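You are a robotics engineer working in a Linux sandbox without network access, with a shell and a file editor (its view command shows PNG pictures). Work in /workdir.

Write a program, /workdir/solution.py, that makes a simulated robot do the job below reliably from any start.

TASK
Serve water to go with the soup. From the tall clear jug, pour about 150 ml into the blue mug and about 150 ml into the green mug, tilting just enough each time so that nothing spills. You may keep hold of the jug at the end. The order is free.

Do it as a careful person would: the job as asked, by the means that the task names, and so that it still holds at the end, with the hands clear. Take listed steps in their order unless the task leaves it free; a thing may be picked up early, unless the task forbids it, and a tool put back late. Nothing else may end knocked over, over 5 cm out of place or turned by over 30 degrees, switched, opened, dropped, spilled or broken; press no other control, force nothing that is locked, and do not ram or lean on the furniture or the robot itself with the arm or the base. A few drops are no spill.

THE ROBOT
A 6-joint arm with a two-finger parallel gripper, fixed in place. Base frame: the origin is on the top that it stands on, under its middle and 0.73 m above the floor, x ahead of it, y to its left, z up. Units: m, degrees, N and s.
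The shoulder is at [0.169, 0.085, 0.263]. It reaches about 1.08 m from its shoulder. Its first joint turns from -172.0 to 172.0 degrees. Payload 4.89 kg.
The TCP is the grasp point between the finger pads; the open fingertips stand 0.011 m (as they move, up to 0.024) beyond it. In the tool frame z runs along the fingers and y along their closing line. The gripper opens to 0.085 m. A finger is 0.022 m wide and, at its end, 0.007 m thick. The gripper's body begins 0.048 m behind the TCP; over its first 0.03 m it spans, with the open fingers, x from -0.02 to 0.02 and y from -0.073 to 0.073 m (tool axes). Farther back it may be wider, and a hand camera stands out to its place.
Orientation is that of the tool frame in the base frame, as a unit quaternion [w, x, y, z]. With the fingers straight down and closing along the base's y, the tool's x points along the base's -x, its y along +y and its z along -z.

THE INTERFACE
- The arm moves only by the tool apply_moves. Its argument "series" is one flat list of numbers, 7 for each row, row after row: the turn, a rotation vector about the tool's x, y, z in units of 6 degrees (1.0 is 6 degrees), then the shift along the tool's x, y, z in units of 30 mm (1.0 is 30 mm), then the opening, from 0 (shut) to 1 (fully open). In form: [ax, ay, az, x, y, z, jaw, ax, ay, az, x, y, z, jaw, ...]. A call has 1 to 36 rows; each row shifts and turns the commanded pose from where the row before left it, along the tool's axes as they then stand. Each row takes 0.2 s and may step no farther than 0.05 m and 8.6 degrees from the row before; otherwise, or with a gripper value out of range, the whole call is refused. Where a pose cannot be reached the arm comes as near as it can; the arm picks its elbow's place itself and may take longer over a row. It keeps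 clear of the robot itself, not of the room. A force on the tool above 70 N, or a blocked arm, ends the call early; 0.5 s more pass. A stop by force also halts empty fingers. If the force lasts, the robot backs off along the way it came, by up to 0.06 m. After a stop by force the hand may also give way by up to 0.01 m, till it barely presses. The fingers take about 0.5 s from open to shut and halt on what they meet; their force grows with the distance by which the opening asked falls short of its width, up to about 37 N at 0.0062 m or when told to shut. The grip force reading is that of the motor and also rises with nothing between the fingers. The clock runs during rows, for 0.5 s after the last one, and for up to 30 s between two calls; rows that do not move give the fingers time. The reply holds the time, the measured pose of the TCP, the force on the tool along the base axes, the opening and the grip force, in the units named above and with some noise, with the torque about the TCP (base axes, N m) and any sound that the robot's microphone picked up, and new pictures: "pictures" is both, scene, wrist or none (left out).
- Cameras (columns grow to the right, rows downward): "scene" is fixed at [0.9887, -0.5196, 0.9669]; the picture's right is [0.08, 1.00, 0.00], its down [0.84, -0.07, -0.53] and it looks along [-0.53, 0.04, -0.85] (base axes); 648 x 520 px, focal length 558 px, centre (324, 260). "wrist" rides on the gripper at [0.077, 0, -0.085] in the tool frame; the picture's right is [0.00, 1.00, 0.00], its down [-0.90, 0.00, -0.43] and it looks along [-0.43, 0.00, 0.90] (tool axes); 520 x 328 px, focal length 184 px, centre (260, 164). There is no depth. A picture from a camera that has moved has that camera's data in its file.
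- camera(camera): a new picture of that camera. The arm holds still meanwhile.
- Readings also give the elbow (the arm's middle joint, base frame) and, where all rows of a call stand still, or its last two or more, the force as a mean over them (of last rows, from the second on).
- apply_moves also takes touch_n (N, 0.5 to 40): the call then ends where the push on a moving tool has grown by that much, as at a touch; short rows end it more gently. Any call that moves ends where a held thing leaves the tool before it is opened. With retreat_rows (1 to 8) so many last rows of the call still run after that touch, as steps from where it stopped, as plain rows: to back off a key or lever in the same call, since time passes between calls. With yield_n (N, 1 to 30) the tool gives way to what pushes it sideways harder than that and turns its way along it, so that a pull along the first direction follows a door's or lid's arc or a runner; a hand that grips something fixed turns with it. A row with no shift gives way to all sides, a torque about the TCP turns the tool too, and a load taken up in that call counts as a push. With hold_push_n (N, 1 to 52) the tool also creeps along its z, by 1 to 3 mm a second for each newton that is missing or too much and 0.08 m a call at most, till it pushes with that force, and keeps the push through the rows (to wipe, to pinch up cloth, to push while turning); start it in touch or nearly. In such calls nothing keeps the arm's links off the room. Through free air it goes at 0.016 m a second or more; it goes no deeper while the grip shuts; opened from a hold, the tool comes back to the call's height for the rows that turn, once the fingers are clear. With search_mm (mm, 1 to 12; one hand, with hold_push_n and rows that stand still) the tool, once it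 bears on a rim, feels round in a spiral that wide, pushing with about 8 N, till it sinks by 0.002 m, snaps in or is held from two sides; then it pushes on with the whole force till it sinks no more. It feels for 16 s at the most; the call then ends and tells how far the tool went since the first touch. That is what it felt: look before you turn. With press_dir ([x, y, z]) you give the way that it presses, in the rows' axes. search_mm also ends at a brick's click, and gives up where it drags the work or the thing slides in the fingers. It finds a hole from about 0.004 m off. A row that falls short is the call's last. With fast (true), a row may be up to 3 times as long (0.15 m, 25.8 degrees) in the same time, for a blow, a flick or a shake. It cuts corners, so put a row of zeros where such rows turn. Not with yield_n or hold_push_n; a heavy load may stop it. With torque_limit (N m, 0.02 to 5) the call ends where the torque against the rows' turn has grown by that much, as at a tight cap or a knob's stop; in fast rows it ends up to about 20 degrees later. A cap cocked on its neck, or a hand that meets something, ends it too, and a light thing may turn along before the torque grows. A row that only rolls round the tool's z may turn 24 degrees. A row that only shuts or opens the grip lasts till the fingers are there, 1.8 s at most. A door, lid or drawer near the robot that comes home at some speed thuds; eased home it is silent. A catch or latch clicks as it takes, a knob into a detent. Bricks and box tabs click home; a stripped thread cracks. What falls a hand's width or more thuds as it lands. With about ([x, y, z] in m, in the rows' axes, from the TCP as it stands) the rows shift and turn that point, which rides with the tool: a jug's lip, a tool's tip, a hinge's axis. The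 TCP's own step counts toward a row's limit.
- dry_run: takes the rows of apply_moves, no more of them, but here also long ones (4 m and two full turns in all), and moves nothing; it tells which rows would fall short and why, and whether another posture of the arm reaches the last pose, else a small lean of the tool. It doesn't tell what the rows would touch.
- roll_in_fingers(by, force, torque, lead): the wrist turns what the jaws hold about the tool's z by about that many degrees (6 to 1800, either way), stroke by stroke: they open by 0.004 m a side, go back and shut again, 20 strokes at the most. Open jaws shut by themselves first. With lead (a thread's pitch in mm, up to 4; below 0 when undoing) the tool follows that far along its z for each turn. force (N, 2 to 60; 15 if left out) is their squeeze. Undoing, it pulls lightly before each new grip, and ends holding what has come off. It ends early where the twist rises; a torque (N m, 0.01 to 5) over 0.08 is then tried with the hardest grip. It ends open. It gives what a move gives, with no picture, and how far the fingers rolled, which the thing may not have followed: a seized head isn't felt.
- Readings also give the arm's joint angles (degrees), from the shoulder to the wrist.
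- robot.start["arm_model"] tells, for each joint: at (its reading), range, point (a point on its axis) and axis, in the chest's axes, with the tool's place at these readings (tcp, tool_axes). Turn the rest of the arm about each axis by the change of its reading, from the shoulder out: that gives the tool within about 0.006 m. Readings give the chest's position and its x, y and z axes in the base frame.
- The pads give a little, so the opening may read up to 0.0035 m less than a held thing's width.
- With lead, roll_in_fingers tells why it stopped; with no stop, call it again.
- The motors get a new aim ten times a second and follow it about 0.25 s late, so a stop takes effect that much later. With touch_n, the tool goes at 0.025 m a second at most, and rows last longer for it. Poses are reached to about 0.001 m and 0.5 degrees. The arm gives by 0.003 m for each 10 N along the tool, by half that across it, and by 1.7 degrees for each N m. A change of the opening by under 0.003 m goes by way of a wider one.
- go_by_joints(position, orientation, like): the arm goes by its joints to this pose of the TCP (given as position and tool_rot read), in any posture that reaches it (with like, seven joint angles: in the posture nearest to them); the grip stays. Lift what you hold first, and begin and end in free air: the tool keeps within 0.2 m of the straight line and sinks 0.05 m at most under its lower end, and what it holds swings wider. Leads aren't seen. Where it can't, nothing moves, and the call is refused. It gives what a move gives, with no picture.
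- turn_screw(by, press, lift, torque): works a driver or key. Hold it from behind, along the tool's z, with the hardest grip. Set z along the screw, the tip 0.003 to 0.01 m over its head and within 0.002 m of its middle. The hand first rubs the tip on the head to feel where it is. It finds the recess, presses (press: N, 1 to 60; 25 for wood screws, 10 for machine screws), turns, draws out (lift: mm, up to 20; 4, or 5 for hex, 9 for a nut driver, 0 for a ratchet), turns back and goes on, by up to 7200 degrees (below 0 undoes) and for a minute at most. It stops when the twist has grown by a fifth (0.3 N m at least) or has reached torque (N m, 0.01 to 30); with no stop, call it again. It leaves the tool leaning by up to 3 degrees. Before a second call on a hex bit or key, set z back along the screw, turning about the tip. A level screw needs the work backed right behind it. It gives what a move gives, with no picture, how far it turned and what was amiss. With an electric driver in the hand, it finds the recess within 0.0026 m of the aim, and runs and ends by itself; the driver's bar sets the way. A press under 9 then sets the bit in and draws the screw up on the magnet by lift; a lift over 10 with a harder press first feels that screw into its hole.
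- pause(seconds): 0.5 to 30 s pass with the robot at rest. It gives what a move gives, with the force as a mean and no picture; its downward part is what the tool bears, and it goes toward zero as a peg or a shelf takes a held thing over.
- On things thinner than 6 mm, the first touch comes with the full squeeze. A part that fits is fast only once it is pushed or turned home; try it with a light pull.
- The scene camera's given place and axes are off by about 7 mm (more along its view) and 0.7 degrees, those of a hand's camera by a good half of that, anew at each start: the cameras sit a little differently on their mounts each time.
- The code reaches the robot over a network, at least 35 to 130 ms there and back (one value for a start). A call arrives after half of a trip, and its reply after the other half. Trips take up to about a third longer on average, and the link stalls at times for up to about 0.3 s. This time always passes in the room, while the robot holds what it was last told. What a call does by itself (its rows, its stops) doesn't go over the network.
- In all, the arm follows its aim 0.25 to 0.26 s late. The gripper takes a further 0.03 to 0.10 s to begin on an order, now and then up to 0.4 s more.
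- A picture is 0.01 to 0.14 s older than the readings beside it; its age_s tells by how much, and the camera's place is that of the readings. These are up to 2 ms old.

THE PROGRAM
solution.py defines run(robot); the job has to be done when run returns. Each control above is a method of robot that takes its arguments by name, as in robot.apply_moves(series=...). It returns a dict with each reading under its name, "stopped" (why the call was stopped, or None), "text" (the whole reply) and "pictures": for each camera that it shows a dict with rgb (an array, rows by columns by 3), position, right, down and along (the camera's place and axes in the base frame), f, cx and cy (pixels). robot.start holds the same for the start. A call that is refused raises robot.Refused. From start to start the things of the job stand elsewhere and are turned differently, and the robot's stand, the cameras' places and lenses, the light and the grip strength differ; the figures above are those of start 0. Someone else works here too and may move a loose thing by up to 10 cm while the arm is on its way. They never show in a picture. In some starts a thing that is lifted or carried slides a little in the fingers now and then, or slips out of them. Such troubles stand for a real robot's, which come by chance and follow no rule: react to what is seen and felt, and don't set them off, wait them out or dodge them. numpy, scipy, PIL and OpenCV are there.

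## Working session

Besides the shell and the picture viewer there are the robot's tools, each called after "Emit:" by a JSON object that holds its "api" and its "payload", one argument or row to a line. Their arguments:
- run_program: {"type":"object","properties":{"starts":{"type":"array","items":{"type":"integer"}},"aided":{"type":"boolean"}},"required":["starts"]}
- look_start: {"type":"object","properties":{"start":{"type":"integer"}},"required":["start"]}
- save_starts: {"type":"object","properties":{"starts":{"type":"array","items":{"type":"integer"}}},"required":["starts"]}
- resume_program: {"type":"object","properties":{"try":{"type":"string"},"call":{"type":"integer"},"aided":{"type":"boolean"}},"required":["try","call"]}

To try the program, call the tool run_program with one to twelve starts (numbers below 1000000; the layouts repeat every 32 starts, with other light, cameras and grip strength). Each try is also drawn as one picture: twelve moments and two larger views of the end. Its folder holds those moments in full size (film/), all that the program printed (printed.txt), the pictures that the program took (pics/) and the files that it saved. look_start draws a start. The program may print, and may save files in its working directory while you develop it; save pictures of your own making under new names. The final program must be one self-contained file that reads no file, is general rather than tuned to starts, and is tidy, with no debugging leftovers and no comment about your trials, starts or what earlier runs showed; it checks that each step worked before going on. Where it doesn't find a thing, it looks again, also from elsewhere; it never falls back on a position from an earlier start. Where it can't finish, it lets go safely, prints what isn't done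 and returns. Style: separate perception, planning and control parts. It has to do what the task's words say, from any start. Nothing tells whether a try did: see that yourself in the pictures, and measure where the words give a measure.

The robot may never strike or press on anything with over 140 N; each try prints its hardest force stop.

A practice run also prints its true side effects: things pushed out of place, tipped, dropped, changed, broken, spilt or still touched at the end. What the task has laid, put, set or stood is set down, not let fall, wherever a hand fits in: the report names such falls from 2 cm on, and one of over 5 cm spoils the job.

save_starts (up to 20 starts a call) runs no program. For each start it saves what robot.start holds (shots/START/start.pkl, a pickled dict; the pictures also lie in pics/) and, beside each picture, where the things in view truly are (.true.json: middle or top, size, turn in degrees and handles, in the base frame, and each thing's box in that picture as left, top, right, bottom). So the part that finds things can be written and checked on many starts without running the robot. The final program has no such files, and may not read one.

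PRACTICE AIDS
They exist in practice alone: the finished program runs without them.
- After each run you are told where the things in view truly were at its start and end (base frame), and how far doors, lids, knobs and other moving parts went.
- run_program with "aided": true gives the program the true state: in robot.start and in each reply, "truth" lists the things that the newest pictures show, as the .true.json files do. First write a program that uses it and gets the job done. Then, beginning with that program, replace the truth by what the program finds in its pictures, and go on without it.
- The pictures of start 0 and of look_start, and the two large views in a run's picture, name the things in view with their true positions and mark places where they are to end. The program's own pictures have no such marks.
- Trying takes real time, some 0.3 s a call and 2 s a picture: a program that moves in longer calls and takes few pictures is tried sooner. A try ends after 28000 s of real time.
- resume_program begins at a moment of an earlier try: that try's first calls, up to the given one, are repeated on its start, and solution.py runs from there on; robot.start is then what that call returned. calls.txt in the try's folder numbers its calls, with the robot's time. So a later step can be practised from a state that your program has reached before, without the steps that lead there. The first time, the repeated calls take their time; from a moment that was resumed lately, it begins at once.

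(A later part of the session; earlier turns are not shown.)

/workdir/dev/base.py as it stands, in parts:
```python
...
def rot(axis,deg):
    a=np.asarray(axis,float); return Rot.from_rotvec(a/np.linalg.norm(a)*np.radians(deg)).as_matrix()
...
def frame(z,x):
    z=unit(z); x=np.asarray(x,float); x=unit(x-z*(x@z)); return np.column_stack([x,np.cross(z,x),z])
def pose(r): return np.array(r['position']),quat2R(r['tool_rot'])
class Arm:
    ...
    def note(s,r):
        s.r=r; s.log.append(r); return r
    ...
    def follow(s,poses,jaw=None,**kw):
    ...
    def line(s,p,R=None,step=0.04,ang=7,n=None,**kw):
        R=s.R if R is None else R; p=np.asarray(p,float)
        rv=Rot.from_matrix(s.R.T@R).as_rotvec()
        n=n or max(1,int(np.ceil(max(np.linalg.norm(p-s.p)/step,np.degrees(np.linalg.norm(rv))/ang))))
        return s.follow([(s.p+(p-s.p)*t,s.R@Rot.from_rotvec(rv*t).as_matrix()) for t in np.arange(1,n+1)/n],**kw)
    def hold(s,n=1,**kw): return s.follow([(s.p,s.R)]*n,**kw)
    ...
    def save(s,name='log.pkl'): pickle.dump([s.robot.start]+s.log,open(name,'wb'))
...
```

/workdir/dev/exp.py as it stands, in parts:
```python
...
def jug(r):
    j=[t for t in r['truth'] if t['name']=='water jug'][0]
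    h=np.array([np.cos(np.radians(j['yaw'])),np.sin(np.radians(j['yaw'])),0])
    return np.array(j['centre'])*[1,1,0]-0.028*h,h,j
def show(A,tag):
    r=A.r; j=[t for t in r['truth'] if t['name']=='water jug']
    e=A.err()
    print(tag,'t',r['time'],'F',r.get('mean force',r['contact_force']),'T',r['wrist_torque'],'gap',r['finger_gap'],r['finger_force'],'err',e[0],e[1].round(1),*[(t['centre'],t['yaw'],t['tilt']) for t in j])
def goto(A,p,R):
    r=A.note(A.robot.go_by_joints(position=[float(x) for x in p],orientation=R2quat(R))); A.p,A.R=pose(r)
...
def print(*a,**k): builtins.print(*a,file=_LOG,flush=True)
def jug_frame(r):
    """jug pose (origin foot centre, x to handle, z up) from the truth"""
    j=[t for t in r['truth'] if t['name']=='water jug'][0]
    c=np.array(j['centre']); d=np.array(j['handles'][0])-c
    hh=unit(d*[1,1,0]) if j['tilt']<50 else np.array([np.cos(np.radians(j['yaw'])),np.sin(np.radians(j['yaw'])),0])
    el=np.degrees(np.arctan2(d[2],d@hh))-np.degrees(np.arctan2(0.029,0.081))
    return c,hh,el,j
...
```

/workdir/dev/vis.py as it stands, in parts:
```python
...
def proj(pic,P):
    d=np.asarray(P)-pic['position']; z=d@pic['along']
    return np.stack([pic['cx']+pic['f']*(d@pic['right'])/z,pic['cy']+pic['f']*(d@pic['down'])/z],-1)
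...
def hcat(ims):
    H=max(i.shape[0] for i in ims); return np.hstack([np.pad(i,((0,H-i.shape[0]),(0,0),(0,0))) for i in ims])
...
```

```bash
cd /workdir; for d in $(ls -d runs/* | tail -2); do echo $d; cat $d/out.txt; done
```

```text
runs/007_start2
V1 short 0.0
 shut t 13.5 F [0.62, 0.94, 0.19] T [-0.01, 0.03, 0.12] gap 0.0142 23.5 err [ 0.2 -0.7  0.3] [-0.2 -0.2 -0.4] ([0.64, -0.669, 0.105], 50.0, 0)
  0 F [0.62, 0.94, 0.19] Tn -0.03 gap 0.0142 23.5 tool -0.1 tilt 0 (0.0) yaw 50 handle in tool [-6. -1.  0.] centre [-35.  80.  -1.] foot 0.0
  up F [-1.11, -1.02, -10.63] Tn 0.59 gap 0.015 23.0 tool 0.7 tilt 4 (4.3) yaw 50 handle in tool [-6. -2. -1.] centre [-40.  77.  -1.] foot -0.001
  up F [-0.35, -0.54, -11.94] Tn 0.86 gap 0.0185 23.2 tool -3.6 tilt 10 (9.7) yaw 50 handle in tool [-5. -3. -1.] centre [-51.  69.  -1.] foot -0.002
  up F [-0.05, 0.11, -14.23] Tn 1.14 gap 0.0237 22.7 tool -13.0 tilt 12 (12.1) yaw 50 handle in tool [-2. -3. -1.] centre [-62.  58.  -1.] foot 0.008
  up F [0.22, -0.08, -14.17] Tn 1.31 gap 0.0237 22.5 tool -26.2 tilt 1 (-0.5) yaw 50 handle in tool [-2. -3. -1.] centre [-62.  57.  -0.] foot 0.052
  high F [-0.15, -0.23, -14.11] Tn 1.37 gap 0.0237 22.9 tool -26.2 tilt 1 (-0.6) yaw 50 handle in tool [-1. -3. -1.] centre [-62.  57.  -1.] foot 0.112
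  tilt 20 F [-0.16, -0.12, -14.39] Tn 0.94 gap 0.0237 22.7 tool -5.8 tilt 20 (19.6) yaw 50 handle in tool [-2. -3. -1.] centre [-63.  57.  -0.] foot 0.064
  tilt 40 F [0.04, 0.05, -14.01] Tn 0.51 gap 0.0237 23.4 tool 14.6 tilt 39 (39.5) yaw 50 handle in tool [-1. -3. -1.] centre [-62.  58.  -1.] foot 0.038
  tilt 55 F [0.1, -0.21, -14.31] Tn 0.43 gap 0.0178 23.0 tool 30.3 tilt 41 (40.4) yaw 51 handle in tool [-5. -2. -1.] centre [-48.  72.  -0.] foot 0.034
  tilt 65 F [0.06, 0.0, -14.12] Tn 0.30 gap 0.0151 22.8 tool 42.0 tilt 46 (46.0) yaw 51 handle in tool [-6. -0. -1.] centre [-40.  77.  -0.] foot 0.031
  tilt 40 F [0.06, -0.14, -14.13] Tn 0.48 gap 0.0151 22.1 tool 36.5 tilt 40 (40.0) yaw 51 handle in tool [-6. -0. -1.] centre [-40.  77.  -0.] foot 0.034
  tilt 0 F [0.1, -0.04, -14.31] Tn 0.99 gap 0.0219 22.7 tool -3.5 tilt 18 (17.6) yaw 51 handle in tool [-3. -3. -1.] centre [-59.  62.   0.] foot 0.067
 down t 62.0 F [0.54, 0.91, -5.03] T [0.12, -0.16, -0.03] gap 0.0152 23.0 err [-0.  -1.1  2.2] [-1.4  1.3 -0.3] ([0.643, -0.669, 0.108], 52.0, 3)
 off t 70.4 F [0.3, 0.1, -0.2] T [0.01, 0.05, 0.0] gap 0.0383 0.2 err [ 8.4  6.8 -0.3] [-2.3  2.  -0.3] ([0.644, -0.668, 0.105], 52.0, 0)
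V2 short 0.0
 shut t 80.8 F [0.7, 1.06, 0.09] T [-0.16, 0.18, -0.03] gap 0.0157 22.3 err [ 0.6  0.7 -0.2] [-0.3  0.4  0.3] ([0.644, -0.668, 0.105], 52.0, 0)
  0 F [0.7, 1.06, 0.09] Tn -0.24 gap 0.0157 22.3 tool -0.5 tilt 0 (0.1) yaw 52 handle in tool [11. -1. -7.] centre [-27.  71.  19.] foot 0.0
  up F [-1.47, -1.61, -7.81] Tn 0.06 gap 0.0149 23.1 tool 0.1 tilt 4 (3.6) yaw 51 handle in tool [10. -0. -6.] centre [-32.  70.  21.] foot -0.001
  up F [0.2, -0.09, -13.53] Tn 1.10 gap 0.0199 23.0 tool -3.7 tilt 10 (9.0) yaw 44 handle in tool [10.  2. -6.] centre [-46.  62.  19.] foot -0.005
  up F [0.15, 0.26, -14.16] Tn 1.25 gap 0.0227 22.8 tool -12.4 tilt 7 (4.6) yaw 41 handle in tool [ 9.  2. -4.] centre [-52.  57.  18.] foot 0.016
  up F [0.11, -0.03, -14.07] Tn 1.25 gap 0.0237 23.0 tool -17.2 tilt 4 (1.1) yaw 40 handle in tool [ 9.  2. -4.] centre [-54.  55.  17.] foot 0.037
  high F [0.04, 0.15, -14.22] Tn 1.29 gap 0.024 23.1 tool -17.2 tilt 5 (2.1) yaw 40 handle in tool [10.  2. -4.] centre [-55.  54.  18.] foot 0.096
  tilt 20 F [0.12, -0.18, -14.17] Tn 0.99 gap 0.0245 23.0 tool 0.3 tilt 21 (19.0) yaw 41 handle in tool [ 9.  2. -4.] centre [-53.  55.  20.] foot 0.052
  tilt 40 F [-0.08, 0.04, -14.31] Tn 0.65 gap 0.0235 21.2 tool 21.9 tilt 38 (37.7) yaw 47 handle in tool [ 9.  2. -5.] centre [-46.  59.  26.] foot 0.028
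  tilt 55 F [-0.05, 0.16, -14.27] Tn 0.47 gap 0.0169 22.4 tool 38.8 tilt 44 (42.7) yaw 51 handle in tool [ 7. -1. -4.] centre [-35.  69.  23.] foot 0.023
  tilt 65 F [-0.2, 0.04, -14.34] Tn 0.28 gap 0.0153 22.8 tool 50.6 tilt 52 (51.1) yaw 51 handle in tool [ 7. -1. -3.] centre [-32.  72.  22.] foot 0.019
  tilt 40 F [0.09, 0.01, -14.4] Tn 0.57 gap 0.0153 22.8 tool 39.9 tilt 41 (41.2) yaw 50 handle in tool [ 7. -1. -3.] centre [-33.  71.  22.] foot 0.023
  tilt 0 F [-0.14, 0.23, -14.0] Tn 1.13 gap 0.0212 22.7 tool -1.0 tilt 13 (12.0) yaw 45 handle in tool [ 7.  1. -2.] centre [-50.  60.  22.] foot 0.066
 down t 127.2 F [-0.79, 0.46, -8.19] T [0.29, -0.43, -0.1] gap 0.0175 22.9 err [-1.2  0.7  1. ] [-0.6  0.9  0.1] ([0.634, -0.658, 0.114], 43.0, 9)
 off t 135.6 F [-0.3, 0.0, -0.4] T [0.01, -0.02, 0.02] gap 0.0384 0.1 err [-2.4 -0.6 -0.7] [0.3 0.  0.3] ([0.637, -0.663, 0.105], 33.0, 0)
runs/007_start66
V3 short 0.0
 shut t 13.7 F [-0.78, -0.8, 0.21] T [-0.21, 0.26, 0.05] gap 0.0139 17.9 err [-0.5 -0.  -0.1] [-0.4  0.7  0.4] ([0.641, -0.669, 0.105], 50.0, 0)
  0 F [-0.78, -0.8, 0.21] Tn -0.33 gap 0.0139 17.9 tool -0.8 tilt 0 (0.2) yaw 50 handle in tool [ -1.  -2. -29.] centre [-31.  77. -19.] foot 0.0
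  up F [-1.6, -2.0, -5.84] Tn -0.24 gap 0.0118 18.7 tool -0.5 tilt 4 (3.7) yaw 49 handle in tool [ -1.  -2. -30.] centre [-36.  76. -21.] foot -0.002
  up F [1.41, -0.01, -8.17] Tn 0.56 gap 0.0149 17.3 tool -2.8 tilt 8 (8.4) yaw 48 handle in tool [ -3.  -1. -30.] centre [-46.  71. -23.] foot -0.003
  up F [-0.19, -0.5, -11.63] Tn 0.69 gap 0.0227 14.5 tool -10.9 tilt 14 (14.2) yaw 42 handle in tool [  0.  -2. -29.] centre [-60.  59. -30.] foot -0.005
  up F [0.0, -0.04, -14.1] Tn 0.96 gap 0.0352 7.8 tool -24.6 tilt 19 (17.7) yaw 37 handle in tool [  5.  -1. -26.] centre [-70.  40. -33.] foot -0.002
  high F [0.12, -0.03, -14.26] Tn 0.97 gap 0.0357 8.1 tool -26.0 tilt 17 (16.5) yaw 37 handle in tool [  4.  -1. -26.] centre [-70.  39. -34.] foot 0.065
  tilt 20 F [0.22, -0.01, -14.23] Tn 0.88 gap 0.0357 8.3 tool -22.8 tilt 20 (19.5) yaw 37 handle in tool [  5.  -2. -26.] centre [-70.  39. -34.] foot 0.06
  tilt 40 F [0.0, -0.05, -14.11] Tn 0.47 gap 0.0345 8.4 tool -2.7 tilt 39 (38.3) yaw 36 handle in tool [  4.  -1. -26.] centre [-70.  40. -31.] foot 0.038
  tilt 55 F [0.28, 0.12, -14.16] Tn 0.38 gap 0.0245 13.5 tool 14.4 tilt 43 (42.6) yaw 38 handle in tool [  1.  -3. -26.] centre [-63.  54. -26.] foot 0.034
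  tilt 65 F [-0.16, -0.01, -14.17] Tn 0.28 gap 0.0179 15.7 tool 26.6 tilt 44 (44.2) yaw 38 handle in tool [ -1.  -3. -26.] centre [-54.  65. -25.] foot 0.032
  tilt 40 F [0.08, -0.05, -14.51] Tn 0.45 gap 0.0179 16.0 tool 22.3 tilt 40 (39.6) yaw 39 handle in tool [ -2.  -3. -26.] centre [-53.  64. -24.] foot 0.035
  tilt 0 F [-0.02, 0.11, -14.16] Tn 0.97 gap 0.0281 12.2 tool -17.2 tilt 18 (16.8) yaw 38 handle in tool [  3.  -2. -25.] centre [-66.  48. -30.] foot 0.063
 down t 61.5 F [0.63, -0.08, -5.85] T [0.09, -0.25, 0.04] gap 0.0127 18.3 err [0.4 0.1 1.3] [-0.7  1.7  0.1] ([0.642, -0.662, 0.117], 40.0, 11)
 off t 69.7 F [0.3, 0.2, -0.5] T [0.01, -0.02, 0.02] gap 0.0301 0.2 err [10.1  3.2  2.2] [-0.9  3.   0.4] ([0.645, -0.641, 0.105], 50.0, 0)
V4 short 0.0
 shut t 79.9 F [-2.25, -1.43, 0.01] T [-0.43, 0.43, -0.18] gap 0.0177 22.5 err [-0.8  0.7  0.4] [-0.9  0.9 -0.6] ([0.646, -0.64, 0.105], 51.0, 0)
  0 F [-2.25, -1.43, 0.01] Tn -0.61 gap 0.0177 22.5 tool -1.3 tilt 0 (0.2) yaw 51 handle in tool [  2.  -2. -13.] centre [-23.  77.   6.] foot 0.0
  up F [-2.26, -1.54, -5.91] Tn -0.36 gap 0.0166 21.7 tool -0.6 tilt 3 (3.6) yaw 52 handle in tool [  1.  -2. -13.] centre [-26.  76.   9.] foot -0.001
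  up F [0.01, -1.14, -10.96] Tn 0.71 gap 0.0166 20.8 tool -2.5 tilt 8 (7.5) yaw 51 handle in tool [  1.  -1. -13.] centre [-34.  73.  11.] foot -0.004
  up F [0.12, 0.43, -13.05] Tn 1.00 gap 0.023 18.9 tool -9.3 tilt 15 (13.6) yaw 49 handle in tool [  3.  -0. -13.] centre [-47.  63.  17.] foot -0.008
  up F [-0.01, 0.16, -14.26] Tn 1.27 gap 0.0266 19.0 tool -24.7 tilt 10 (4.5) yaw 47 handle in tool [  3.  -0. -12.] centre [-54.  56.  19.] foot 0.025
  high F [-0.01, 0.09, -14.24] Tn 1.23 gap 0.0266 19.3 tool -24.8 tilt 11 (5.3) yaw 47 handle in tool [  3.  -0. -12.] centre [-55.  54.  18.] foot 0.084
  tilt 20 F [0.14, 0.06, -14.21] Tn 0.99 gap 0.0274 19.3 tool -10.3 tilt 22 (20.5) yaw 48 handle in tool [  4.   1. -12.] centre [-54.  54.  20.] foot 0.052
  tilt 40 F [-0.02, -0.16, -14.29] Tn 0.62 gap 0.0267 18.1 tool 9.1 tilt 38 (37.6) yaw 54 handle in tool [  3.   1. -12.] centre [-49.  58.  25.] foot 0.03
  tilt 55 F [0.0, 0.04, -13.94] Tn 0.46 gap 0.0207 18.4 tool 26.6 tilt 44 (44.5) yaw 60 handle in tool [  2.  -1. -11.] centre [-38.  67.  24.] foot 0.025
  tilt 65 F [-0.31, 0.07, -14.21] Tn 0.28 gap 0.0176 20.6 tool 38.7 tilt 50 (50.0) yaw 61 handle in tool [ 0. -1. -9.] centre [-32.  71.  22.] foot 0.022
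  tilt 40 F [-0.1, 0.13, -14.3] Tn 0.52 gap 0.0176 20.9 tool 28.5 tilt 40 (40.6) yaw 60 handle in tool [ 0. -1. -9.] centre [-33.  71.  22.] foot 0.025
  tilt 0 F [-0.02, -0.22, -14.42] Tn 1.10 gap 0.0227 22.5 tool -11.9 tilt 17 (11.6) yaw 53 handle in tool [ 0. -2. -8.] centre [-48.  60.  24.] foot 0.062
 down t 126.2 F [-0.36, 1.83, -2.88] T [-0.07, -0.16, -0.14] gap 0.0174 21.9 err [0.9 1.1 2.7] [-1.4  1.8 -0.3] ([0.645, -0.633, 0.117], 47.0, 12)
STOPPED stopped in row 3: the held thing left the tool; the commanded pose is now the measured one
 off t 133.6 F [-0.7, 0.2, 0.7] T [0.02, 0.0, -0.01] gap 0.0338 0.0 err [0. 0. 0.] [0. 0. 0.] ([0.81, -0.4, -0.107], 74.0, 67)
```

```bash
cd /workdir; cat > dev/e6.py <<'EOF'
def run(robot):
    A=Arm(robot)
    A.line([A.p[0],A.p[1],0.42])
    c,h,j=jug(A.r); n=np.cross(Z,h)
    m=[t for t in A.r['truth'] if t['name']=='mug'][0]; y=np.radians(m['yaw']); mug=np.array(m['centre'])*[1,1,0]-0.019*np.array([np.cos(y),np.sin(y),0])
    rt,zt,up,beta=(0.106,0.128,-8,0) if abs(A.p[0]-0.3304)<0.002 else (0.106,0.128,-8,15)
    y=h*np.cos(np.radians(up))+Z*np.sin(np.radians(up)); x=np.cross(y,-n)
    if x[2]<0: x=-x
    z=-n*np.cos(np.radians(beta))-x*np.sin(np.radians(beta)); R=frame(z,x)
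    g=c+rt*h+zt*Z+0.002*z; pre=g-0.08*z
    goto(A,[pre[0],pre[1],0.35],R)
    A.line(pre,R,jaw=0.45); A.line(g,R,step=0.01,touch_n=5); g=A.p
    A.hold(1,jaw=0.25); A.hold(5,jaw=0,pictures='wrist'); show(A,' shut')
    J0=np.column_stack([h,n,Z]); Rg=J0.T@A.R; pg=J0.T@(A.p-c)
    def JR(yaw,t): return rot(Z,yaw)@rot([0,-1,0],t)
    def tool(yaw,t,pt,at):
        J=JR(yaw,t); return at+J@(pg-pt),J@Rg
    LIP=np.array([-0.06,0,0.21])
    def rel(tag,t):
        cc,hh,el,j=jug_frame(A.r); p,R=pose(A.r); J=R@Rg.T; nn=J[:,1]
        d=J.T@(np.array(j['handles'][0])-cc); ang=np.degrees(np.arctan2(d[2],d[0])-np.arctan2(.029,.081))
        print(tag,'cmd %.1f meas %.1f tilt %d rel %.1f'%(t,np.degrees(np.arccos(J[2,2])),j['tilt'],ang),'F',A.r['mean force'],'Tn %.2f'%(np.array(A.r['wrist_torque'])@-nn),'gap',A.r['finger_gap'],A.r['finger_force'],'dh',((J.T@(np.array(j['handles'][0])-p)+pg-[.109,0,.134])*1000).round(),'dc',((J.T@(cc-p)+pg-[.028,0,.105])*1000).round(),'t',A.r['time'])
    yaw=j['yaw']; E=np.array([-0.052,0,0]); e=c-0.052*h
    for a,b in [(0,10),(10,20),(20,30),(30,40),(40,50)]:
        A.follow([tool(yaw,t,E,e+Z*(0.003+0.006*t/40+max(0,t-35)*0.002)) for t in np.linspace(a,b,6)[1:]]); A.hold(3); rel('tip',b)
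    A.line(A.p+0.12*Z,step=0.01); A.hold(3,pictures='both'); rel('high',50)
    lip=A.p+JR(yaw,50)@(LIP-pg); goal=mug+0.25*Z+np.array([0.01,0,0])
    A.follow([tool(yaw*(1-s),50,LIP,lip+(goal-lip)*s) for s in (1-np.cos(np.linspace(0,np.pi,36)))/2]); A.hold(3); rel('over',50)
    for k in range(2): A.note(robot.pause(seconds=15)); rel('weigh',50)
    at=lambda t: mug+np.array([0.01,0,0.125+max(0,68-t)/18*0.125])
    cur=50
    for t in [60,65,68,70,71,72,73,74,75,76,77,78,79,80,81,82,83,84]:
        A.follow([tool(0,u,LIP,at(u)) for u in np.linspace(cur,t,int(t-cur)+2)[1:]]); cur=t
        if t in(68,78): A.hold(1,pictures='both')
        for k in range(1 if t<70 else 2): A.note(robot.pause(seconds=3)); rel('pour',t)
        if A.r['mean force'][2]>-11.9: break
    for k in range(3): A.note(robot.pause(seconds=6)); rel('wait',cur)
    A.follow([tool(0,u,LIP,at(u)) for u in np.linspace(cur,50,30)[1:]])
    for k in range(2): A.note(robot.pause(seconds=15)); rel('weigh',50)
    A.hold(1,pictures='both')
    A.save()
EOF
cat dev/base.py dev/exp.py dev/e6.py > solution.py
```

```text
(no output)
```

Emit:
{"api": "run_program", "payload": {
  "starts": [2,98],
  "aided": true
}}

```text
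start 2: the program ran to its end; ended at 209 s after 57 calls; force stops 0; side effects: water jug tipped; water jug is still touched; picture: runs/008_start2/film.png
truly, at the start (base frame, m): water jug middle [0.641, -0.669, 0.105], turned 50.0 degrees; mug middle [0.311, -0.444, 0.048], turned -54.0 degrees; mug middle [0.18, -0.273, 0.048], turned -25.0 degrees; soup spoon middle [0.175, -0.592, 0.038], turned 132.0 degrees; soup bowl middle [0.195, -0.61, 0.028], turned 135.0 degrees; bread slice middle [0.091, -0.541, 0.03]; marrow piece middle [0.032, -0.669, 0.092], turned 135.0 degrees; bread slice middle [0.067, -0.508, 0.039]; tomato piece middle [0.006, -0.592, 0.091], turned 135.0 degrees; bread plate middle [0.085, -0.503, 0.019], turned 135.0 degrees
truly, at the end (base frame, m): water jug middle [0.451, -0.428, 0.248], turned 0.0 degrees; mug middle [0.311, -0.444, 0.048], turned -54.0 degrees; mug middle [0.18, -0.273, 0.048], turned -25.0 degrees

start 98: the program ran to its end; ended at 195 s after 54 calls; force stops 0; side effects: water jug tipped; water jug is still touched; picture: runs/008_start98/film.png
truly, at the start (base frame, m): water jug middle [0.641, -0.669, 0.105], turned 50.0 degrees; mug middle [0.311, -0.444, 0.048], turned -54.0 degrees; mug middle [0.18, -0.273, 0.048], turned -25.0 degrees; marrow piece middle [0.034, -0.577, 0.094], turned 135.0 degrees; marrow piece middle [-0.022, -0.546, 0.094], turned 135.0 degrees; marrow piece middle [-0.012, -0.564, 0.093], turned 135.0 degrees; tomato piece middle [0.006, -0.592, 0.091], turned 135.0 degrees; green pepper piece middle [0.034, -0.622, 0.094], turned 135.0 degrees; marrow piece middle [0.054, -0.637, 0.093], turned 135.0 degrees; tomato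 piece middle [0.01, -0.622, 0.095], turned 135.0 degrees; tomato piece middle [-0.041, -0.593, 0.092], turned 135.0 degrees; pumpkin piece middle [-0.058, -0.57, 0.092], turned 135.0 degrees; bread slice middle [0.067, -0.508, 0.039]; marrow piece middle [-0.071, -0.554, 0.095], turned 135.0 degrees; marrow piece middle [-0.038, -0.618, 0.095], turned 135.0 degrees; marrow piece middle [0.032, -0.669, 0.092], turned 135.0 degrees
truly, at the end (base frame, m): water jug middle [0.45, -0.428, 0.249], turned 0.0 degrees; mug middle [0.311, -0.444, 0.048], turned -54.0 degrees; mug middle [0.18, -0.273, 0.048], turned -25.0 degrees; soup bowl middle [0.195, -0.61, 0.028], turned 135.0 degrees
```

```bash
cd /workdir; for d in $(ls -d runs/* | tail -2); do echo $d; cat $d/out.txt | sed -e 's/  */ /g' | awk '!/^pour/ || NR%2==0'; done
```

```text
runs/008_start2
 shut t 13.6 F [-0.33, -0.06, 0.29] T [-0.11, 0.13, -0.02] gap 0.015 23.5 err [0.5 0.2 0.2] [-0.1 0.2 -0.1] ([0.641, -0.669, 0.105], 50.0, 0)
tip cmd 10.0 meas 9.8 tilt 11 rel 1.6 F [-0.9, -0.46, -4.17] Tn -0.24 gap 0.0146 23.0 dh [-1. 1. -1.] dc [-0. -0. -3.] t 16.4
tip cmd 20.0 meas 20.9 tilt 23 rel 2.7 F [-0.59, -0.85, -10.51] Tn 0.42 gap 0.0146 22.8 dh [-2. 0. -1.] dc [-0. -1. -4.] t 19.3
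tip cmd 30.0 meas 30.2 tilt 37 rel 6.6 F [0.1, -0.02, -14.43] Tn 0.61 gap 0.016 23.2 dh [-2. 0. -1.] dc [ 3. -0. -9.] t 22.9
tip cmd 40.0 meas 40.1 tilt 47 rel 6.9 F [-0.09, -0.15, -14.19] Tn 0.37 gap 0.016 22.3 dh [-2. 0. -0.] dc [ 3. 0. -10.] t 25.9
tip cmd 50.0 meas 50.2 tilt 53 rel 2.6 F [-0.08, -0.13, -14.42] Tn 0.19 gap 0.0146 22.6 dh [-2. 0. -1.] dc [ 0. -0. -4.] t 28.8
high cmd 50.0 meas 50.2 tilt 53 rel 2.8 F [-0.04, -0.03, -14.15] Tn 0.22 gap 0.0146 22.7 dh [-1. 0. -1.] dc [ 1. -0. -5.] t 33.1
over cmd 50.0 meas 50.2 tilt 53 rel 2.3 F [-0.13, 0.05, -14.33] Tn 0.24 gap 0.0146 22.7 dh [-2. 1. -1.] dc [ 0. -1. -4.] t 42.3
weigh cmd 50.0 meas 50.2 tilt 53 rel 2.3 F [0.07, -0.06, -14.22] Tn 0.22 gap 0.0146 22.8 dh [-2. 1. -1.] dc [ 0. -1. -4.] t 57.9
weigh cmd 50.0 meas 50.2 tilt 53 rel 2.3 F [-0.01, 0.03, -14.28] Tn 0.26 gap 0.0146 22.7 dh [-2. 1. -1.] dc [ 0. -1. -4.] t 73.6
pour cmd 65.0 meas 65.0 tilt 67 rel 1.3 F [0.05, 0.08, -14.29] Tn -0.05 gap 0.0143 22.6 dh [-2. 0. -2.] dc [-0. 0. -3.] t 85.6
pour cmd 70.0 meas 70.0 tilt 71 rel 1.0 F [-0.02, 0.04, -13.67] Tn -0.19 gap 0.0143 23.4 dh [-1. 1. -1.] dc [-1. 0. -3.] t 96.5
pour cmd 71.0 meas 71.0 tilt 72 rel 1.3 F [0.09, -0.05, -13.33] Tn -0.22 gap 0.0143 22.2 dh [-1. 0. -1.] dc [-1. -0. -3.] t 104.8
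pour cmd 72.0 meas 71.9 tilt 73 rel 1.1 F [-0.04, -0.07, -12.97] Tn -0.22 gap 0.0147 23.4 dh [-2. 1. -2.] dc [-0. 0. -3.] t 113.8
pour cmd 73.0 meas 73.0 tilt 74 rel 1.3 F [0.06, -0.06, -12.62] Tn -0.26 gap 0.0147 23.1 dh [-2. 0. -1.] dc [-0. 0. -3.] t 122.1
pour cmd 74.0 meas 74.0 tilt 75 rel 1.0 F [0.11, -0.07, -12.29] Tn -0.27 gap 0.0147 23.0 dh [-1. 1. -1.] dc [-0. -1. -2.] t 130.4
pour cmd 75.0 meas 74.9 tilt 76 rel 0.8 F [-0.03, -0.12, -12.26] Tn -0.24 gap 0.0147 23.1 dh [-1. -0. -2.] dc [-0. -0. -2.] t 138.7
pour cmd 76.0 meas 75.9 tilt 77 rel 1.1 F [0.1, -0.03, -11.93] Tn -0.28 gap 0.0147 23.0 dh [-2. -0. -1.] dc [-1. -1. -3.] t 147.2
wait cmd 76.0 meas 75.9 tilt 77 rel 1.1 F [-0.02, -0.01, -11.78] Tn -0.29 gap 0.0147 23.3 dh [-2. -0. -1.] dc [-1. -1. -3.] t 157.4
wait cmd 76.0 meas 75.9 tilt 77 rel 1.1 F [-0.08, -0.1, -11.81] Tn -0.28 gap 0.0147 22.5 dh [-2. -0. -1.] dc [-1. -1. -3.] t 164.0
wait cmd 76.0 meas 75.9 tilt 77 rel 1.1 F [0.07, 0.12, -11.65] Tn -0.28 gap 0.0147 22.8 dh [-2. -0. -1.] dc [-1. -1. -3.] t 170.7
weigh cmd 50.0 meas 50.0 tilt 52 rel 1.8 F [0.04, 0.02, -11.72] Tn 0.20 gap 0.0147 23.1 dh [-1. 0. -1.] dc [ 0. -0. -4.] t 192.8
weigh cmd 50.0 meas 50.0 tilt 52 rel 1.8 F [0.02, -0.01, -11.57] Tn 0.21 gap 0.0147 22.9 dh [-1. 0. -1.] dc [ 0. -0. -4.] t 208.4
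runs/008_start98
 shut t 12.9 F [-1.29, -1.43, 0.78] T [-0.31, 0.28, -0.03] gap 0.0152 38.1 err [0.5 0.5 0.2] [-0.5 0.1 0. ] ([0.641, -0.669, 0.105], 50.0, 0)
tip cmd 10.0 meas 9.9 tilt 12 rel 2.3 F [-0.57, -0.98, -4.68] Tn -0.24 gap 0.0148 37.6 dh [-2. -0. -0.] dc [ 0. 0. -3.] t 15.8
tip cmd 20.0 meas 20.8 tilt 23 rel 2.1 F [-1.26, -0.8, -9.34] Tn 0.31 gap 0.0148 38.0 dh [-1. 0. -1.] dc [ 0. 1. -4.] t 18.5
tip cmd 30.0 meas 30.2 tilt 33 rel 2.8 F [0.19, -0.04, -14.18] Tn 0.70 gap 0.0148 38.0 dh [-2. 0. -1.] dc [ 0. 1. -5.] t 21.4
tip cmd 40.0 meas 40.1 tilt 43 rel 2.6 F [0.26, 0.16, -13.96] Tn 0.44 gap 0.0148 38.3 dh [-1. -0. -1.] dc [ 0. 1. -4.] t 24.0
tip cmd 50.0 meas 50.0 tilt 53 rel 2.3 F [-0.02, -0.06, -13.89] Tn 0.22 gap 0.0148 37.4 dh [-2. -1. -1.] dc [ 0. -0. -4.] t 26.9
high cmd 50.0 meas 50.0 tilt 53 rel 2.5 F [0.07, 0.26, -14.47] Tn 0.20 gap 0.0148 37.7 dh [-1. 0. -1.] dc [-0. 0. -4.] t 31.0
over cmd 50.0 meas 49.9 tilt 53 rel 2.6 F [-0.2, -0.11, -14.19] Tn 0.21 gap 0.0148 37.7 dh [-2. -1. -1.] dc [ 0. 0. -4.] t 40.0
weigh cmd 50.0 meas 49.9 tilt 53 rel 2.6 F [-0.01, 0.07, -14.21] Tn 0.22 gap 0.0148 38.0 dh [-2. -1. -1.] dc [ 0. 0. -4.] t 55.5
weigh cmd 50.0 meas 49.9 tilt 53 rel 2.6 F [-0.04, 0.0, -14.17] Tn 0.31 gap 0.0148 37.6 dh [-2. -1. -1.] dc [ 0. 0. -4.] t 71.1
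pour cmd 65.0 meas 65.0 tilt 67 rel 1.9 F [-0.11, -0.04, -14.16] Tn -0.09 gap 0.0148 37.6 dh [-2. -1. -1.] dc [-0. 0. -3.] t 82.7
pour cmd 70.0 meas 69.9 tilt 72 rel 1.8 F [0.15, 0.06, -13.56] Tn -0.18 gap 0.0148 37.9 dh [-1. 0. -1.] dc [-0. 0. -3.] t 93.1
pour cmd 71.0 meas 70.9 tilt 73 rel 1.4 F [0.12, -0.08, -13.15] Tn -0.20 gap 0.0148 37.3 dh [-2. 0. -1.] dc [-0. 0. -3.] t 101.1
pour cmd 72.0 meas 72.2 tilt 74 rel 1.4 F [-0.15, -0.09, -12.89] Tn -0.22 gap 0.0148 37.5 dh [-1. 0. -1.] dc [-1. 0. -3.] t 109.2
pour cmd 73.0 meas 72.9 tilt 75 rel 2.1 F [0.05, -0.07, -12.44] Tn -0.23 gap 0.0148 37.8 dh [-2. -0. -1.] dc [-0. 0. -3.] t 117.2
pour cmd 74.0 meas 74.0 tilt 76 rel 1.7 F [0.01, -0.12, -12.39] Tn -0.25 gap 0.0148 37.5 dh [-2. -1. -1.] dc [-0. 0. -3.] t 125.2
pour cmd 75.0 meas 74.6 tilt 76 rel 1.7 F [-0.07, 0.15, -12.2] Tn -0.29 gap 0.0148 37.5 dh [-1. 0. -1.] dc [ 0. 0. -3.] t 133.2
wait cmd 75.0 meas 74.6 tilt 76 rel 1.7 F [-0.03, 0.04, -11.94] Tn -0.22 gap 0.0148 37.4 dh [-1. 0. -1.] dc [ 0. 0. -3.] t 143.3
wait cmd 75.0 meas 74.6 tilt 76 rel 1.7 F [-0.05, -0.01, -11.75] Tn -0.26 gap 0.0148 37.6 dh [-1. 0. -1.] dc [ 0. 0. -3.] t 149.9
wait cmd 75.0 meas 74.6 tilt 76 rel 1.7 F [0.03, 0.0, -11.93] Tn -0.26 gap 0.0148 37.6 dh [-1. 0. -1.] dc [ 0. 0. -3.] t 156.4
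weigh cmd 50.0 meas 50.3 tilt 52 rel 1.6 F [-0.04, 0.0, -11.96] Tn 0.23 gap 0.0148 38.2 dh [-1. -0. -1.] dc [ 0. 1. -3.] t 178.4
weigh cmd 50.0 meas 50.3 tilt 53 rel 2.2 F [-0.04, 0.0, -11.95] Tn 0.21 gap 0.0148 37.6 dh [-1. -0. -1.] dc [ 1. 1. -4.] t 193.9
```

```bash
cd /workdir; ls -la --time-style=full-iso runs/008_start2/ runs/008_start98 runs/007_start2| grep -E "film.png|solution|out.txt" | cut -c30-; python3 -c "
import sys; sys.path.insert(0,'dev')
from vis import *
up=lambda im,k:cv2.resize(im,None,fx=k,fy=k,interpolation=cv2.INTER_CUBIC)
rows=[]
for f in ['runs/008_start2','runs/008_start98']:
    L=pickle.load(open(f+'/log.pkl','rb'))
    P=[r['pictures'] for r in L[1:] if 'scene' in r['pictures']]
    def sc(p):
        q=proj(p['scene'],[0.36,-0.43,0.17]).astype(int); return up(p['scene']['rgb'][q[1]-82:q[1]+82,q[0]-100:q[0]+100],2)
    rows.append(hcat([P[1]['wrist']['rgb'],sc(P[1]),P[-1]['wrist']['rgb'],sc(P[-1])]))
save(np.vstack(rows))
"
```

```text
9221 1970-01-01 00:00:00.000000000 +0000 film.png
4489 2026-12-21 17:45:45.750922799 +0000 out.txt
6245 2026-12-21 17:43:03.164428265 +0000 solution.py
8032 1970-01-01 00:00:00.000000000 +0000 film.png
4177 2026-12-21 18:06:09.702995554 +0000 out.txt
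8676 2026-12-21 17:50:18.860194041 +0000 solution.py
6867 1970-01-01 00:00:00.000000000 +0000 film.png
3905 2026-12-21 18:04:26.340207496 +0000 out.txt
8676 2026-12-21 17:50:18.261522590 +0000 solution.py
```

View /workdir/v/a.jpg

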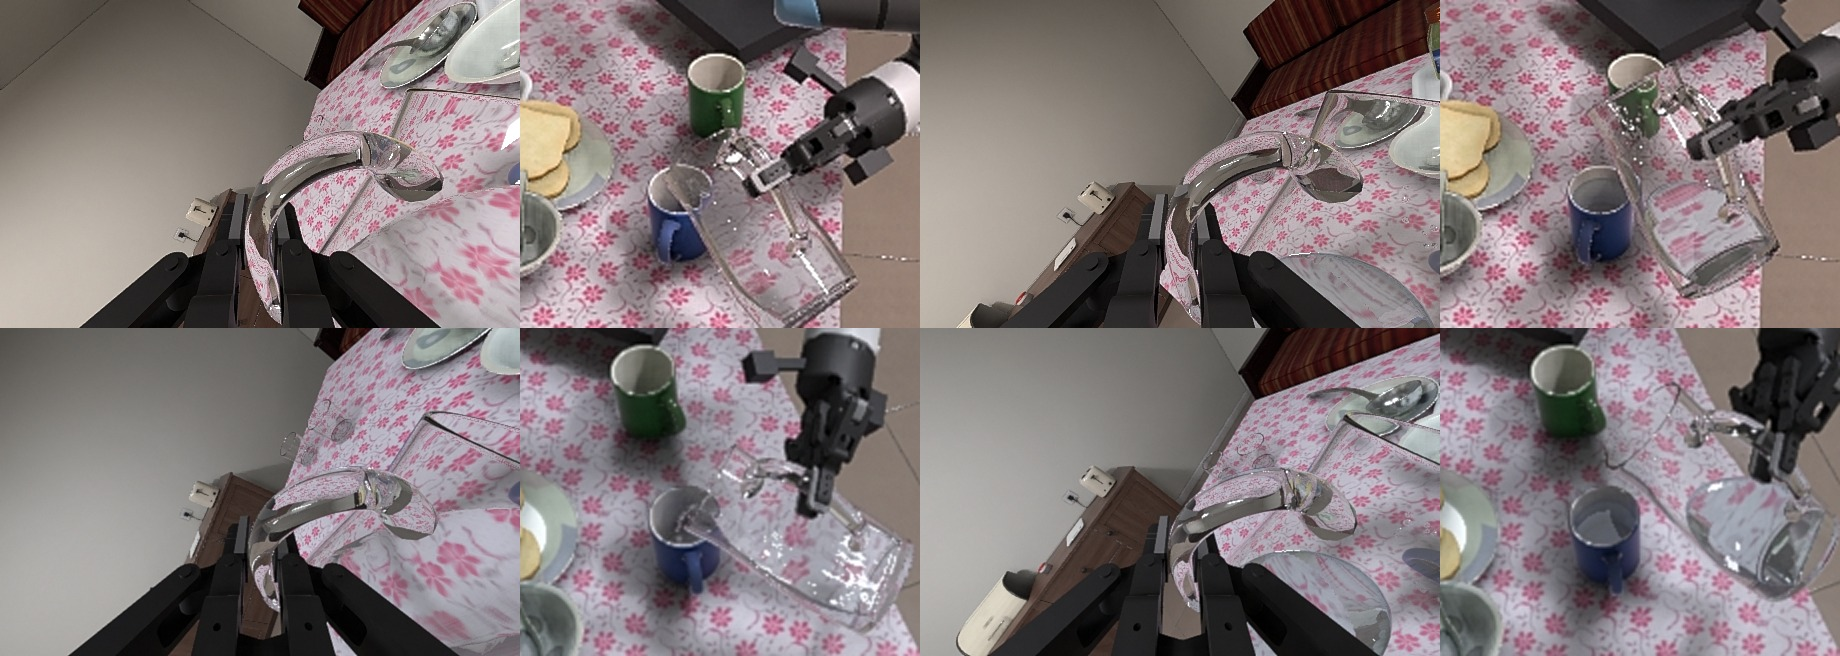

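```bash
cd /workdir; cat > dev/t1.py <<'EOF'
import sys; sys.path.insert(0,'dev')
from vis import *
def ray(p,uv):
    d=p['along']+p['right']*(uv[0]-p['cx'])/p['f']+p['down']*(uv[1]-p['cy'])/p['f']; return p['position'],d/np.linalg.norm(d)
def tri(obs):
    A=np.zeros((3,3));b=np.zeros(3)
    for s,uv in obs:
        o,d=ray(pickle.load(open(f'shots/{s}/start.pkl','rb'))['pictures']['scene'],uv); M=np.eye(3)-np.outer(d,d); A+=M;b+=M@o
    return np.linalg.solve(A,b).round(3)
print('corner +x-y top',tri([(1,(1103-648,157)),(4,(875-648,745-520)),(7,(828-648,286)),(9,(117,782-520)),(2,(1633-1296,198)),(10,(933-648,633-520))]))
print('corner +x+y top',tri([(1,(1274-648,163)),(4,(871-648,646-520)),(9,(122,665-520)),(2,(1720-1296,154))]))
print('corner -x-y top',tri([(1,(1095-648,75)),(4,(722-648,748-520)),(7,(681-648,336)),(10,(841-648,562-520))]))
print('pole foot',tri([(1,(1118-648,87)),(4,(748-648,738-520)),(7,(693-648,310)),(10,(866-648,563-520))]))
EOF
python3 dev/t1.py
```

```text
corner +x-y top [ 0.158 -0.233  0.106]
corner +x+y top [0.144 0.112 0.089]
corner -x-y top [-0.11  -0.231  0.116]
pole foot [-0.079 -0.184  0.105]
```

```bash
cd /workdir; mkdir -p src; cat > src/10_geometry.py <<'EOF'
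"""Pour about 150 ml of water from the jug into the blue mug and into the green mug.

The filled jug is too heavy to be pinched across its handle: it would swing round between the pads.
So the hand comes from the side and clamps the handle with one finger through its loop, and the jug
is carried tilted, where it nearly balances in that grip.  The amount poured is weighed at the wrist.

Parts: geometry and models, perception, planning, control, and the job itself.
Lengths are in metres, angles in degrees and volumes in millilitres unless a name says otherwise.
"""
import itertools
from dataclasses import dataclass, replace

import cv2
import numpy as np
from scipy import ndimage
from scipy.optimize import least_squares, minimize
from scipy.spatial.transform import Rotation

# ======================================================================================================
# Geometry and models
# ======================================================================================================

X, Y, Z = np.eye(3)


def unit(v):
    return v / np.linalg.norm(v, axis=-1, keepdims=True)


def wrap(degrees):
    return (degrees + 180.0) % 360.0 - 180.0


def heading(degrees):
    """Level unit vectors that point in these directions."""
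    a = np.radians(degrees)
    return np.stack([np.cos(a), np.sin(a), np.zeros_like(a)], axis=-1)


def bearing(v):
    return np.degrees(np.arctan2(v[..., 1], v[..., 0]))


def turn(axis, degrees):
    """4x4 rotations about an axis through the origin, one for each angle."""
    a = np.radians(np.asarray(degrees, float))[..., None, None]
    k = np.zeros((4, 4))
    k[:3, :3] = np.cross(np.eye(3), axis)
    return np.eye(4) + np.sin(a) * k + (1 - np.cos(a)) * (k @ k)


def shift(v):
    """4x4 translations, one for each vector."""
    v = np.asarray(v, float)
    pose = np.broadcast_to(np.eye(4), v.shape[:-1] + (4, 4)).copy()
    pose[..., :3, 3] = v
    return pose


def frame(origin, z, x):
    """The pose with this z axis whose x axis is as near to x as can be."""
    z = unit(z)
    x = unit(x - z * (x @ z))
    pose = shift(origin)
    pose[:3, :3] = np.column_stack([x, np.cross(z, x), z])
    return pose


def place(pose, points):
    """Points (n, 3) given in the poses' own axes, in the outer frame."""
    return points @ np.swapaxes(pose[..., :3, :3], -1, -2) + pose[..., None, :3, 3]


def rotation_between(a, b):
    """The rotation vector (degrees, in the axes of a) that takes pose a to pose b."""
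    return Rotation.from_matrix(a[:3, :3].T @ b[:3, :3]).as_rotvec(degrees=True)


def ease(n):
    """n fractions from just over 0 to 1 that start and end slowly."""
    return (1 - np.cos(np.pi * np.arange(1, n + 1) / n)) / 2


def straight(a, b, step=0.03, angle=6.0):
    """Poses on the straight way from a (left out) to b."""
    twist = rotation_between(a, b)
    way = b[:3, 3] - a[:3, 3]
    n = int(max(np.linalg.norm(way) / step, np.linalg.norm(twist) / angle)) + 1
    t = np.arange(1, n + 1)[:, None] / n
    poses = shift(a[:3, 3] + t * way)
    poses[:, :3, :3] = a[:3, :3] @ Rotation.from_rotvec(t * twist, degrees=True).as_matrix()
    return poses


def ring(radius, z, n):
    return heading(np.arange(n) * 360.0 / n) * radius + z * Z


class Jug:
    """The jug's shape.  Its frame: origin under the body's axis, x toward the handle, z up."""
    HEIGHT = 0.21
    WALL = np.array([(0.000, 0.050), (0.006, 0.055), (0.020, 0.058), (0.045, 0.0595), (0.080, 0.057),
                     (0.130, 0.050), (0.170, 0.046), (0.210, 0.048)])            # height, radius
    STRAP = np.array([(0.068, 0.186), (0.085, 0.181), (0.099, 0.169), (0.107, 0.153), (0.108, 0.137),
                      (0.103, 0.118), (0.095, 0.098), (0.085, 0.078), (0.072, 0.064)])  # x, z of its middle
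    LIP = np.array([-0.060, 0.0, HEIGHT])
    RIM_Z = 0.209

    @staticmethod
    def rim(n):
        """Points round the rim: a circle that is drawn out to the spout."""
        angle = np.arange(n) * 360.0 / n
        radius = 0.0470 + 0.0125 * np.exp(-(np.abs(angle - 180.0) / 21.0) ** 1.5)
        return heading(angle) * radius[:, None] + Jug.RIM_Z * Z

    @staticmethod
    def hull():
        """Points on the outside, as spheres (x, y, z, radius)."""
        heights = np.linspace(0, Jug.HEIGHT, 8)
        rings = [ring(np.interp(z, *Jug.WALL.T), z, 12) for z in heights]
        points = np.vstack(rings + [Jug.LIP])
        strap = np.insert(Jug.STRAP[::2], 1, 0.0, axis=1)
        return np.vstack([np.c_[points, np.zeros(len(points))], np.c_[strap, np.full(len(strap), 0.012)]])

    @staticmethod
    def depth(tilt):
        """How far the jug's lowest point lies under its origin when it is tilted toward the spout."""
        a = np.radians(np.asarray(tilt, float))[..., None]
        return np.max(Jug.WALL[:, 1] * np.sin(a) - Jug.WALL[:, 0] * np.cos(a), axis=-1)


class Mug:
    RADIUS = 0.039
    HEIGHT = 0.095
    REACH = 0.078           # from its axis to the end of its handle


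class Tumbler:
    RADIUS = 0.039
    HEIGHT = 0.092


def chain(start, end, radius, n):
    """n spheres in a row."""
    return np.c_[np.linspace(start, end, n), np.full(n, radius)]


class ArmModel:
    """Kinematics and outline of the six-joint arm, with the link lengths that the robot reports."""
    HAND = np.vstack([
        chain((0, 0, -0.26), (0, 0, -0.10), 0.043, 7),             # last link and the gripper's base
        chain((0, -0.052, -0.062), (0, 0.052, -0.062), 0.024, 5),  # knuckles
        [(0.080, 0, -0.097, 0.026), (0.050, 0, -0.110, 0.016),     # camera and its bracket
         (-0.047, 0, -0.105, 0.024)]])                             # box on the other side
    FINGERS = np.vstack([chain((0, s * 0.038, -0.035), (0, s * 0.026, 0.012), 0.014, 3) for s in (-1, 1)])
    PLATE = np.array([(-0.115, -0.240, 0.0), (0.160, 0.115, 0.112)])      # corners of the stand
    MAST = (-0.080, -0.185, 0.035)                                        # x, y, radius

    def __init__(self, start):
        model = start["arm_model"]
        points, axes = np.array(model["point"]), np.array(model["axis"])

        def across(v, axis):
            return np.linalg.norm(np.cross(v, axis))

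        self.shoulder = np.array(start["chest position"]) + points[0]
        self.upper = across(points[3] - points[1], axes[1])
        self.fore = across(points[4] - points[3], axes[1])
        self.side = (points[5] - points[0]) @ axes[1]
        self.link = across(points[6] - points[5], axes[6])
        self.hand = (np.array(model["tcp"]) - points[5]) @ axes[6]
        self.limits = np.delete(np.array(model["range"]), 2, axis=0)

    def joints(self, poses, branch):
        """Joint angles for tool poses with the wrist bent to one side (branch +1 or -1); NaN out of reach."""
        wrist = poses[..., :3, 3] - self.hand * poses[..., :3, 2] - self.shoulder
        with np.errstate(invalid="ignore"):
            out = np.sqrt(wrist[..., 0] ** 2 + wrist[..., 1] ** 2 - self.side ** 2)
            q1 = bearing(wrist) - np.degrees(np.arctan2(self.side, out))
            m = turn(Z, -q1) @ poses @ turn(Y, 180.0)
            q5 = branch * np.degrees(np.arccos(np.clip(-m[..., 1, 2], -1, 1)))
            pitch = np.arctan2(branch * m[..., 0, 2], branch * m[..., 2, 2])
            q6 = -bearing((turn(X, q5 - 90.0) @ turn(Y, -np.degrees(pitch)) @ m)[..., 0])
            a, b = out - self.link * np.cos(pitch), wrist[..., 2] + self.link * np.sin(pitch)
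            q3 = np.arccos((a * a + b * b - self.upper ** 2 - self.fore ** 2) / (2 * self.upper * self.fore))
            q2 = np.arctan2(a, b) - np.arctan2(self.fore * np.sin(q3), self.upper + self.fore * np.cos(q3))
            q4 = (np.degrees(q2 + q3 - pitch) - self.limits[3, 0]) % 360.0 + self.limits[3, 0]
        return np.stack([q1, np.degrees(q2), np.degrees(q3), q4, q5, q6], axis=-1)

    def _links(self, q):
        """The frames of the upper arm, forearm, wrist and tool."""
        upper = shift(self.shoulder) @ turn(Z, q[..., 0]) @ turn(Y, q[..., 1])
        fore = upper @ shift(self.upper * Z) @ turn(Y, q[..., 2])
        wrist = fore @ shift(self.fore * Z + self.side * Y) @ turn(Y, -q[..., 3])
        tool = (wrist @ shift(self.link * X) @ turn(X, 90.0 - q[..., 4]) @ turn(Z, -q[..., 5])
                @ turn(Y, 180.0) @ shift(self.hand * Z))
        return upper, fore, wrist, tool

    def tool(self, q):
        return self._links(q)[-1]

    def spheres(self, q):
        """Spheres (..., n, 4) that cover the upper arm, the forearm, the wrist and the hand."""
        shapes = (chain((0, 0.135, 0), (0, 0.135, self.upper), 0.062, 8),
                  np.vstack([[(0, 0.01, 0, 0.066)], chain((0, 0.007, 0.06), (0, 0.007, self.fore), 0.043, 9)]),
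                  np.vstack([chain((0, -0.145, 0), (0, -0.04, 0), 0.044, 4),
                             chain((-0.02, 0, 0), (0.06, 0, 0), 0.044, 3)]),
                  np.vstack([self.HAND, self.FINGERS]))
        return [carry_spheres(link, shape) for link, shape in zip(self._links(q), shapes)]


def carry_spheres(poses, spheres):
    centres = place(poses, spheres[:, :3])
    return np.concatenate([centres, np.broadcast_to(spheres[:, 3:], centres.shape[:-1] + (1,))], axis=-1)


def joint_readings(reply):
    return np.delete(np.array(reply["joint angles"], float), 2)


def tool_pose(reply):
    pose = shift(reply["position"])
    pose[:3, :3] = Rotation.from_quat(np.roll(reply["tool_rot"], -1)).as_matrix()
    return pose


EOF
cat > dev/t2.py <<'EOF'
import sys; sys.path.insert(0,'dev')
from vis import *
exec(open('src/10_geometry.py').read())
def draw(r,M,k=2,box=None):
    p=r['pictures']['scene']; im=cv2.resize(p['rgb'],None,fx=k,fy=k,interpolation=cv2.INTER_CUBIC); im=(255*(im/255.)**0.7).astype(np.uint8)
    q=joint_readings(r); T=tool_pose(r); print(np.abs(M.tool(q)-T).max().round(4),np.abs(M.joints(T,np.sign(q[4]))-q).max().round(2))
    for s in np.vstack(M.spheres(q)):
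        u=proj(p,s[:3])*k; cv2.circle(im,(int(u[0]),int(u[1])),int(k*p['f']*s[3]/((s[:3]-p['position'])@p['along'])),(0,255,0),1)
    a,b=M.PLATE; c=[(a[0],a[1]),(a[0],b[1]),(b[0],b[1]),(b[0],a[1])]
    cv2.polylines(im,[(proj(p,[[*x,b[2]] for x in c])*k).astype(np.int32)],True,(255,255,0))
    cv2.polylines(im,[(proj(p,[[*M.MAST[:2],z] for z in (.1,.5)])*k).astype(np.int32)],True,(255,255,0))
    return im[box[1]*k:box[3]*k,box[0]*k:box[2]*k]
S=lambda s:pickle.load(open(f'shots/{s}/start.pkl','rb'))
M=ArmModel(S(0)); print(vars(M))
L=pickle.load(open('runs/008_start2/log.pkl','rb')); r=[r for r in L[1:] if 'scene' in r['pictures']][1]
save(hcat([draw(S(7),M,box=(0,0,300,360)),draw(r,M,box=(270,0,580,360)),draw(S(8),M,box=(150,0,420,360))]))
EOF
python3 dev/t2.py
```

```text
{'shoulder': array([ 5.990e-02, -1.000e-04,  2.631e-01]), 'upper': np.float64(0.42501976048842716), 'fore': np.float64(0.3920016653014035), 'side': np.float64(0.13397828), 'link': np.float64(0.10008476508936263), 'hand': np.float64(0.24201404999999998), 'limits': array([[-170.,  170.],
       [ -95.,  112.],
       [   2.,  164.],
       [ -66.,  273.],
       [-170.,  170.],
       [-175.,  175.]])}
0.0017 0.05
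0.0022 0.16
0.0015 0.05
```

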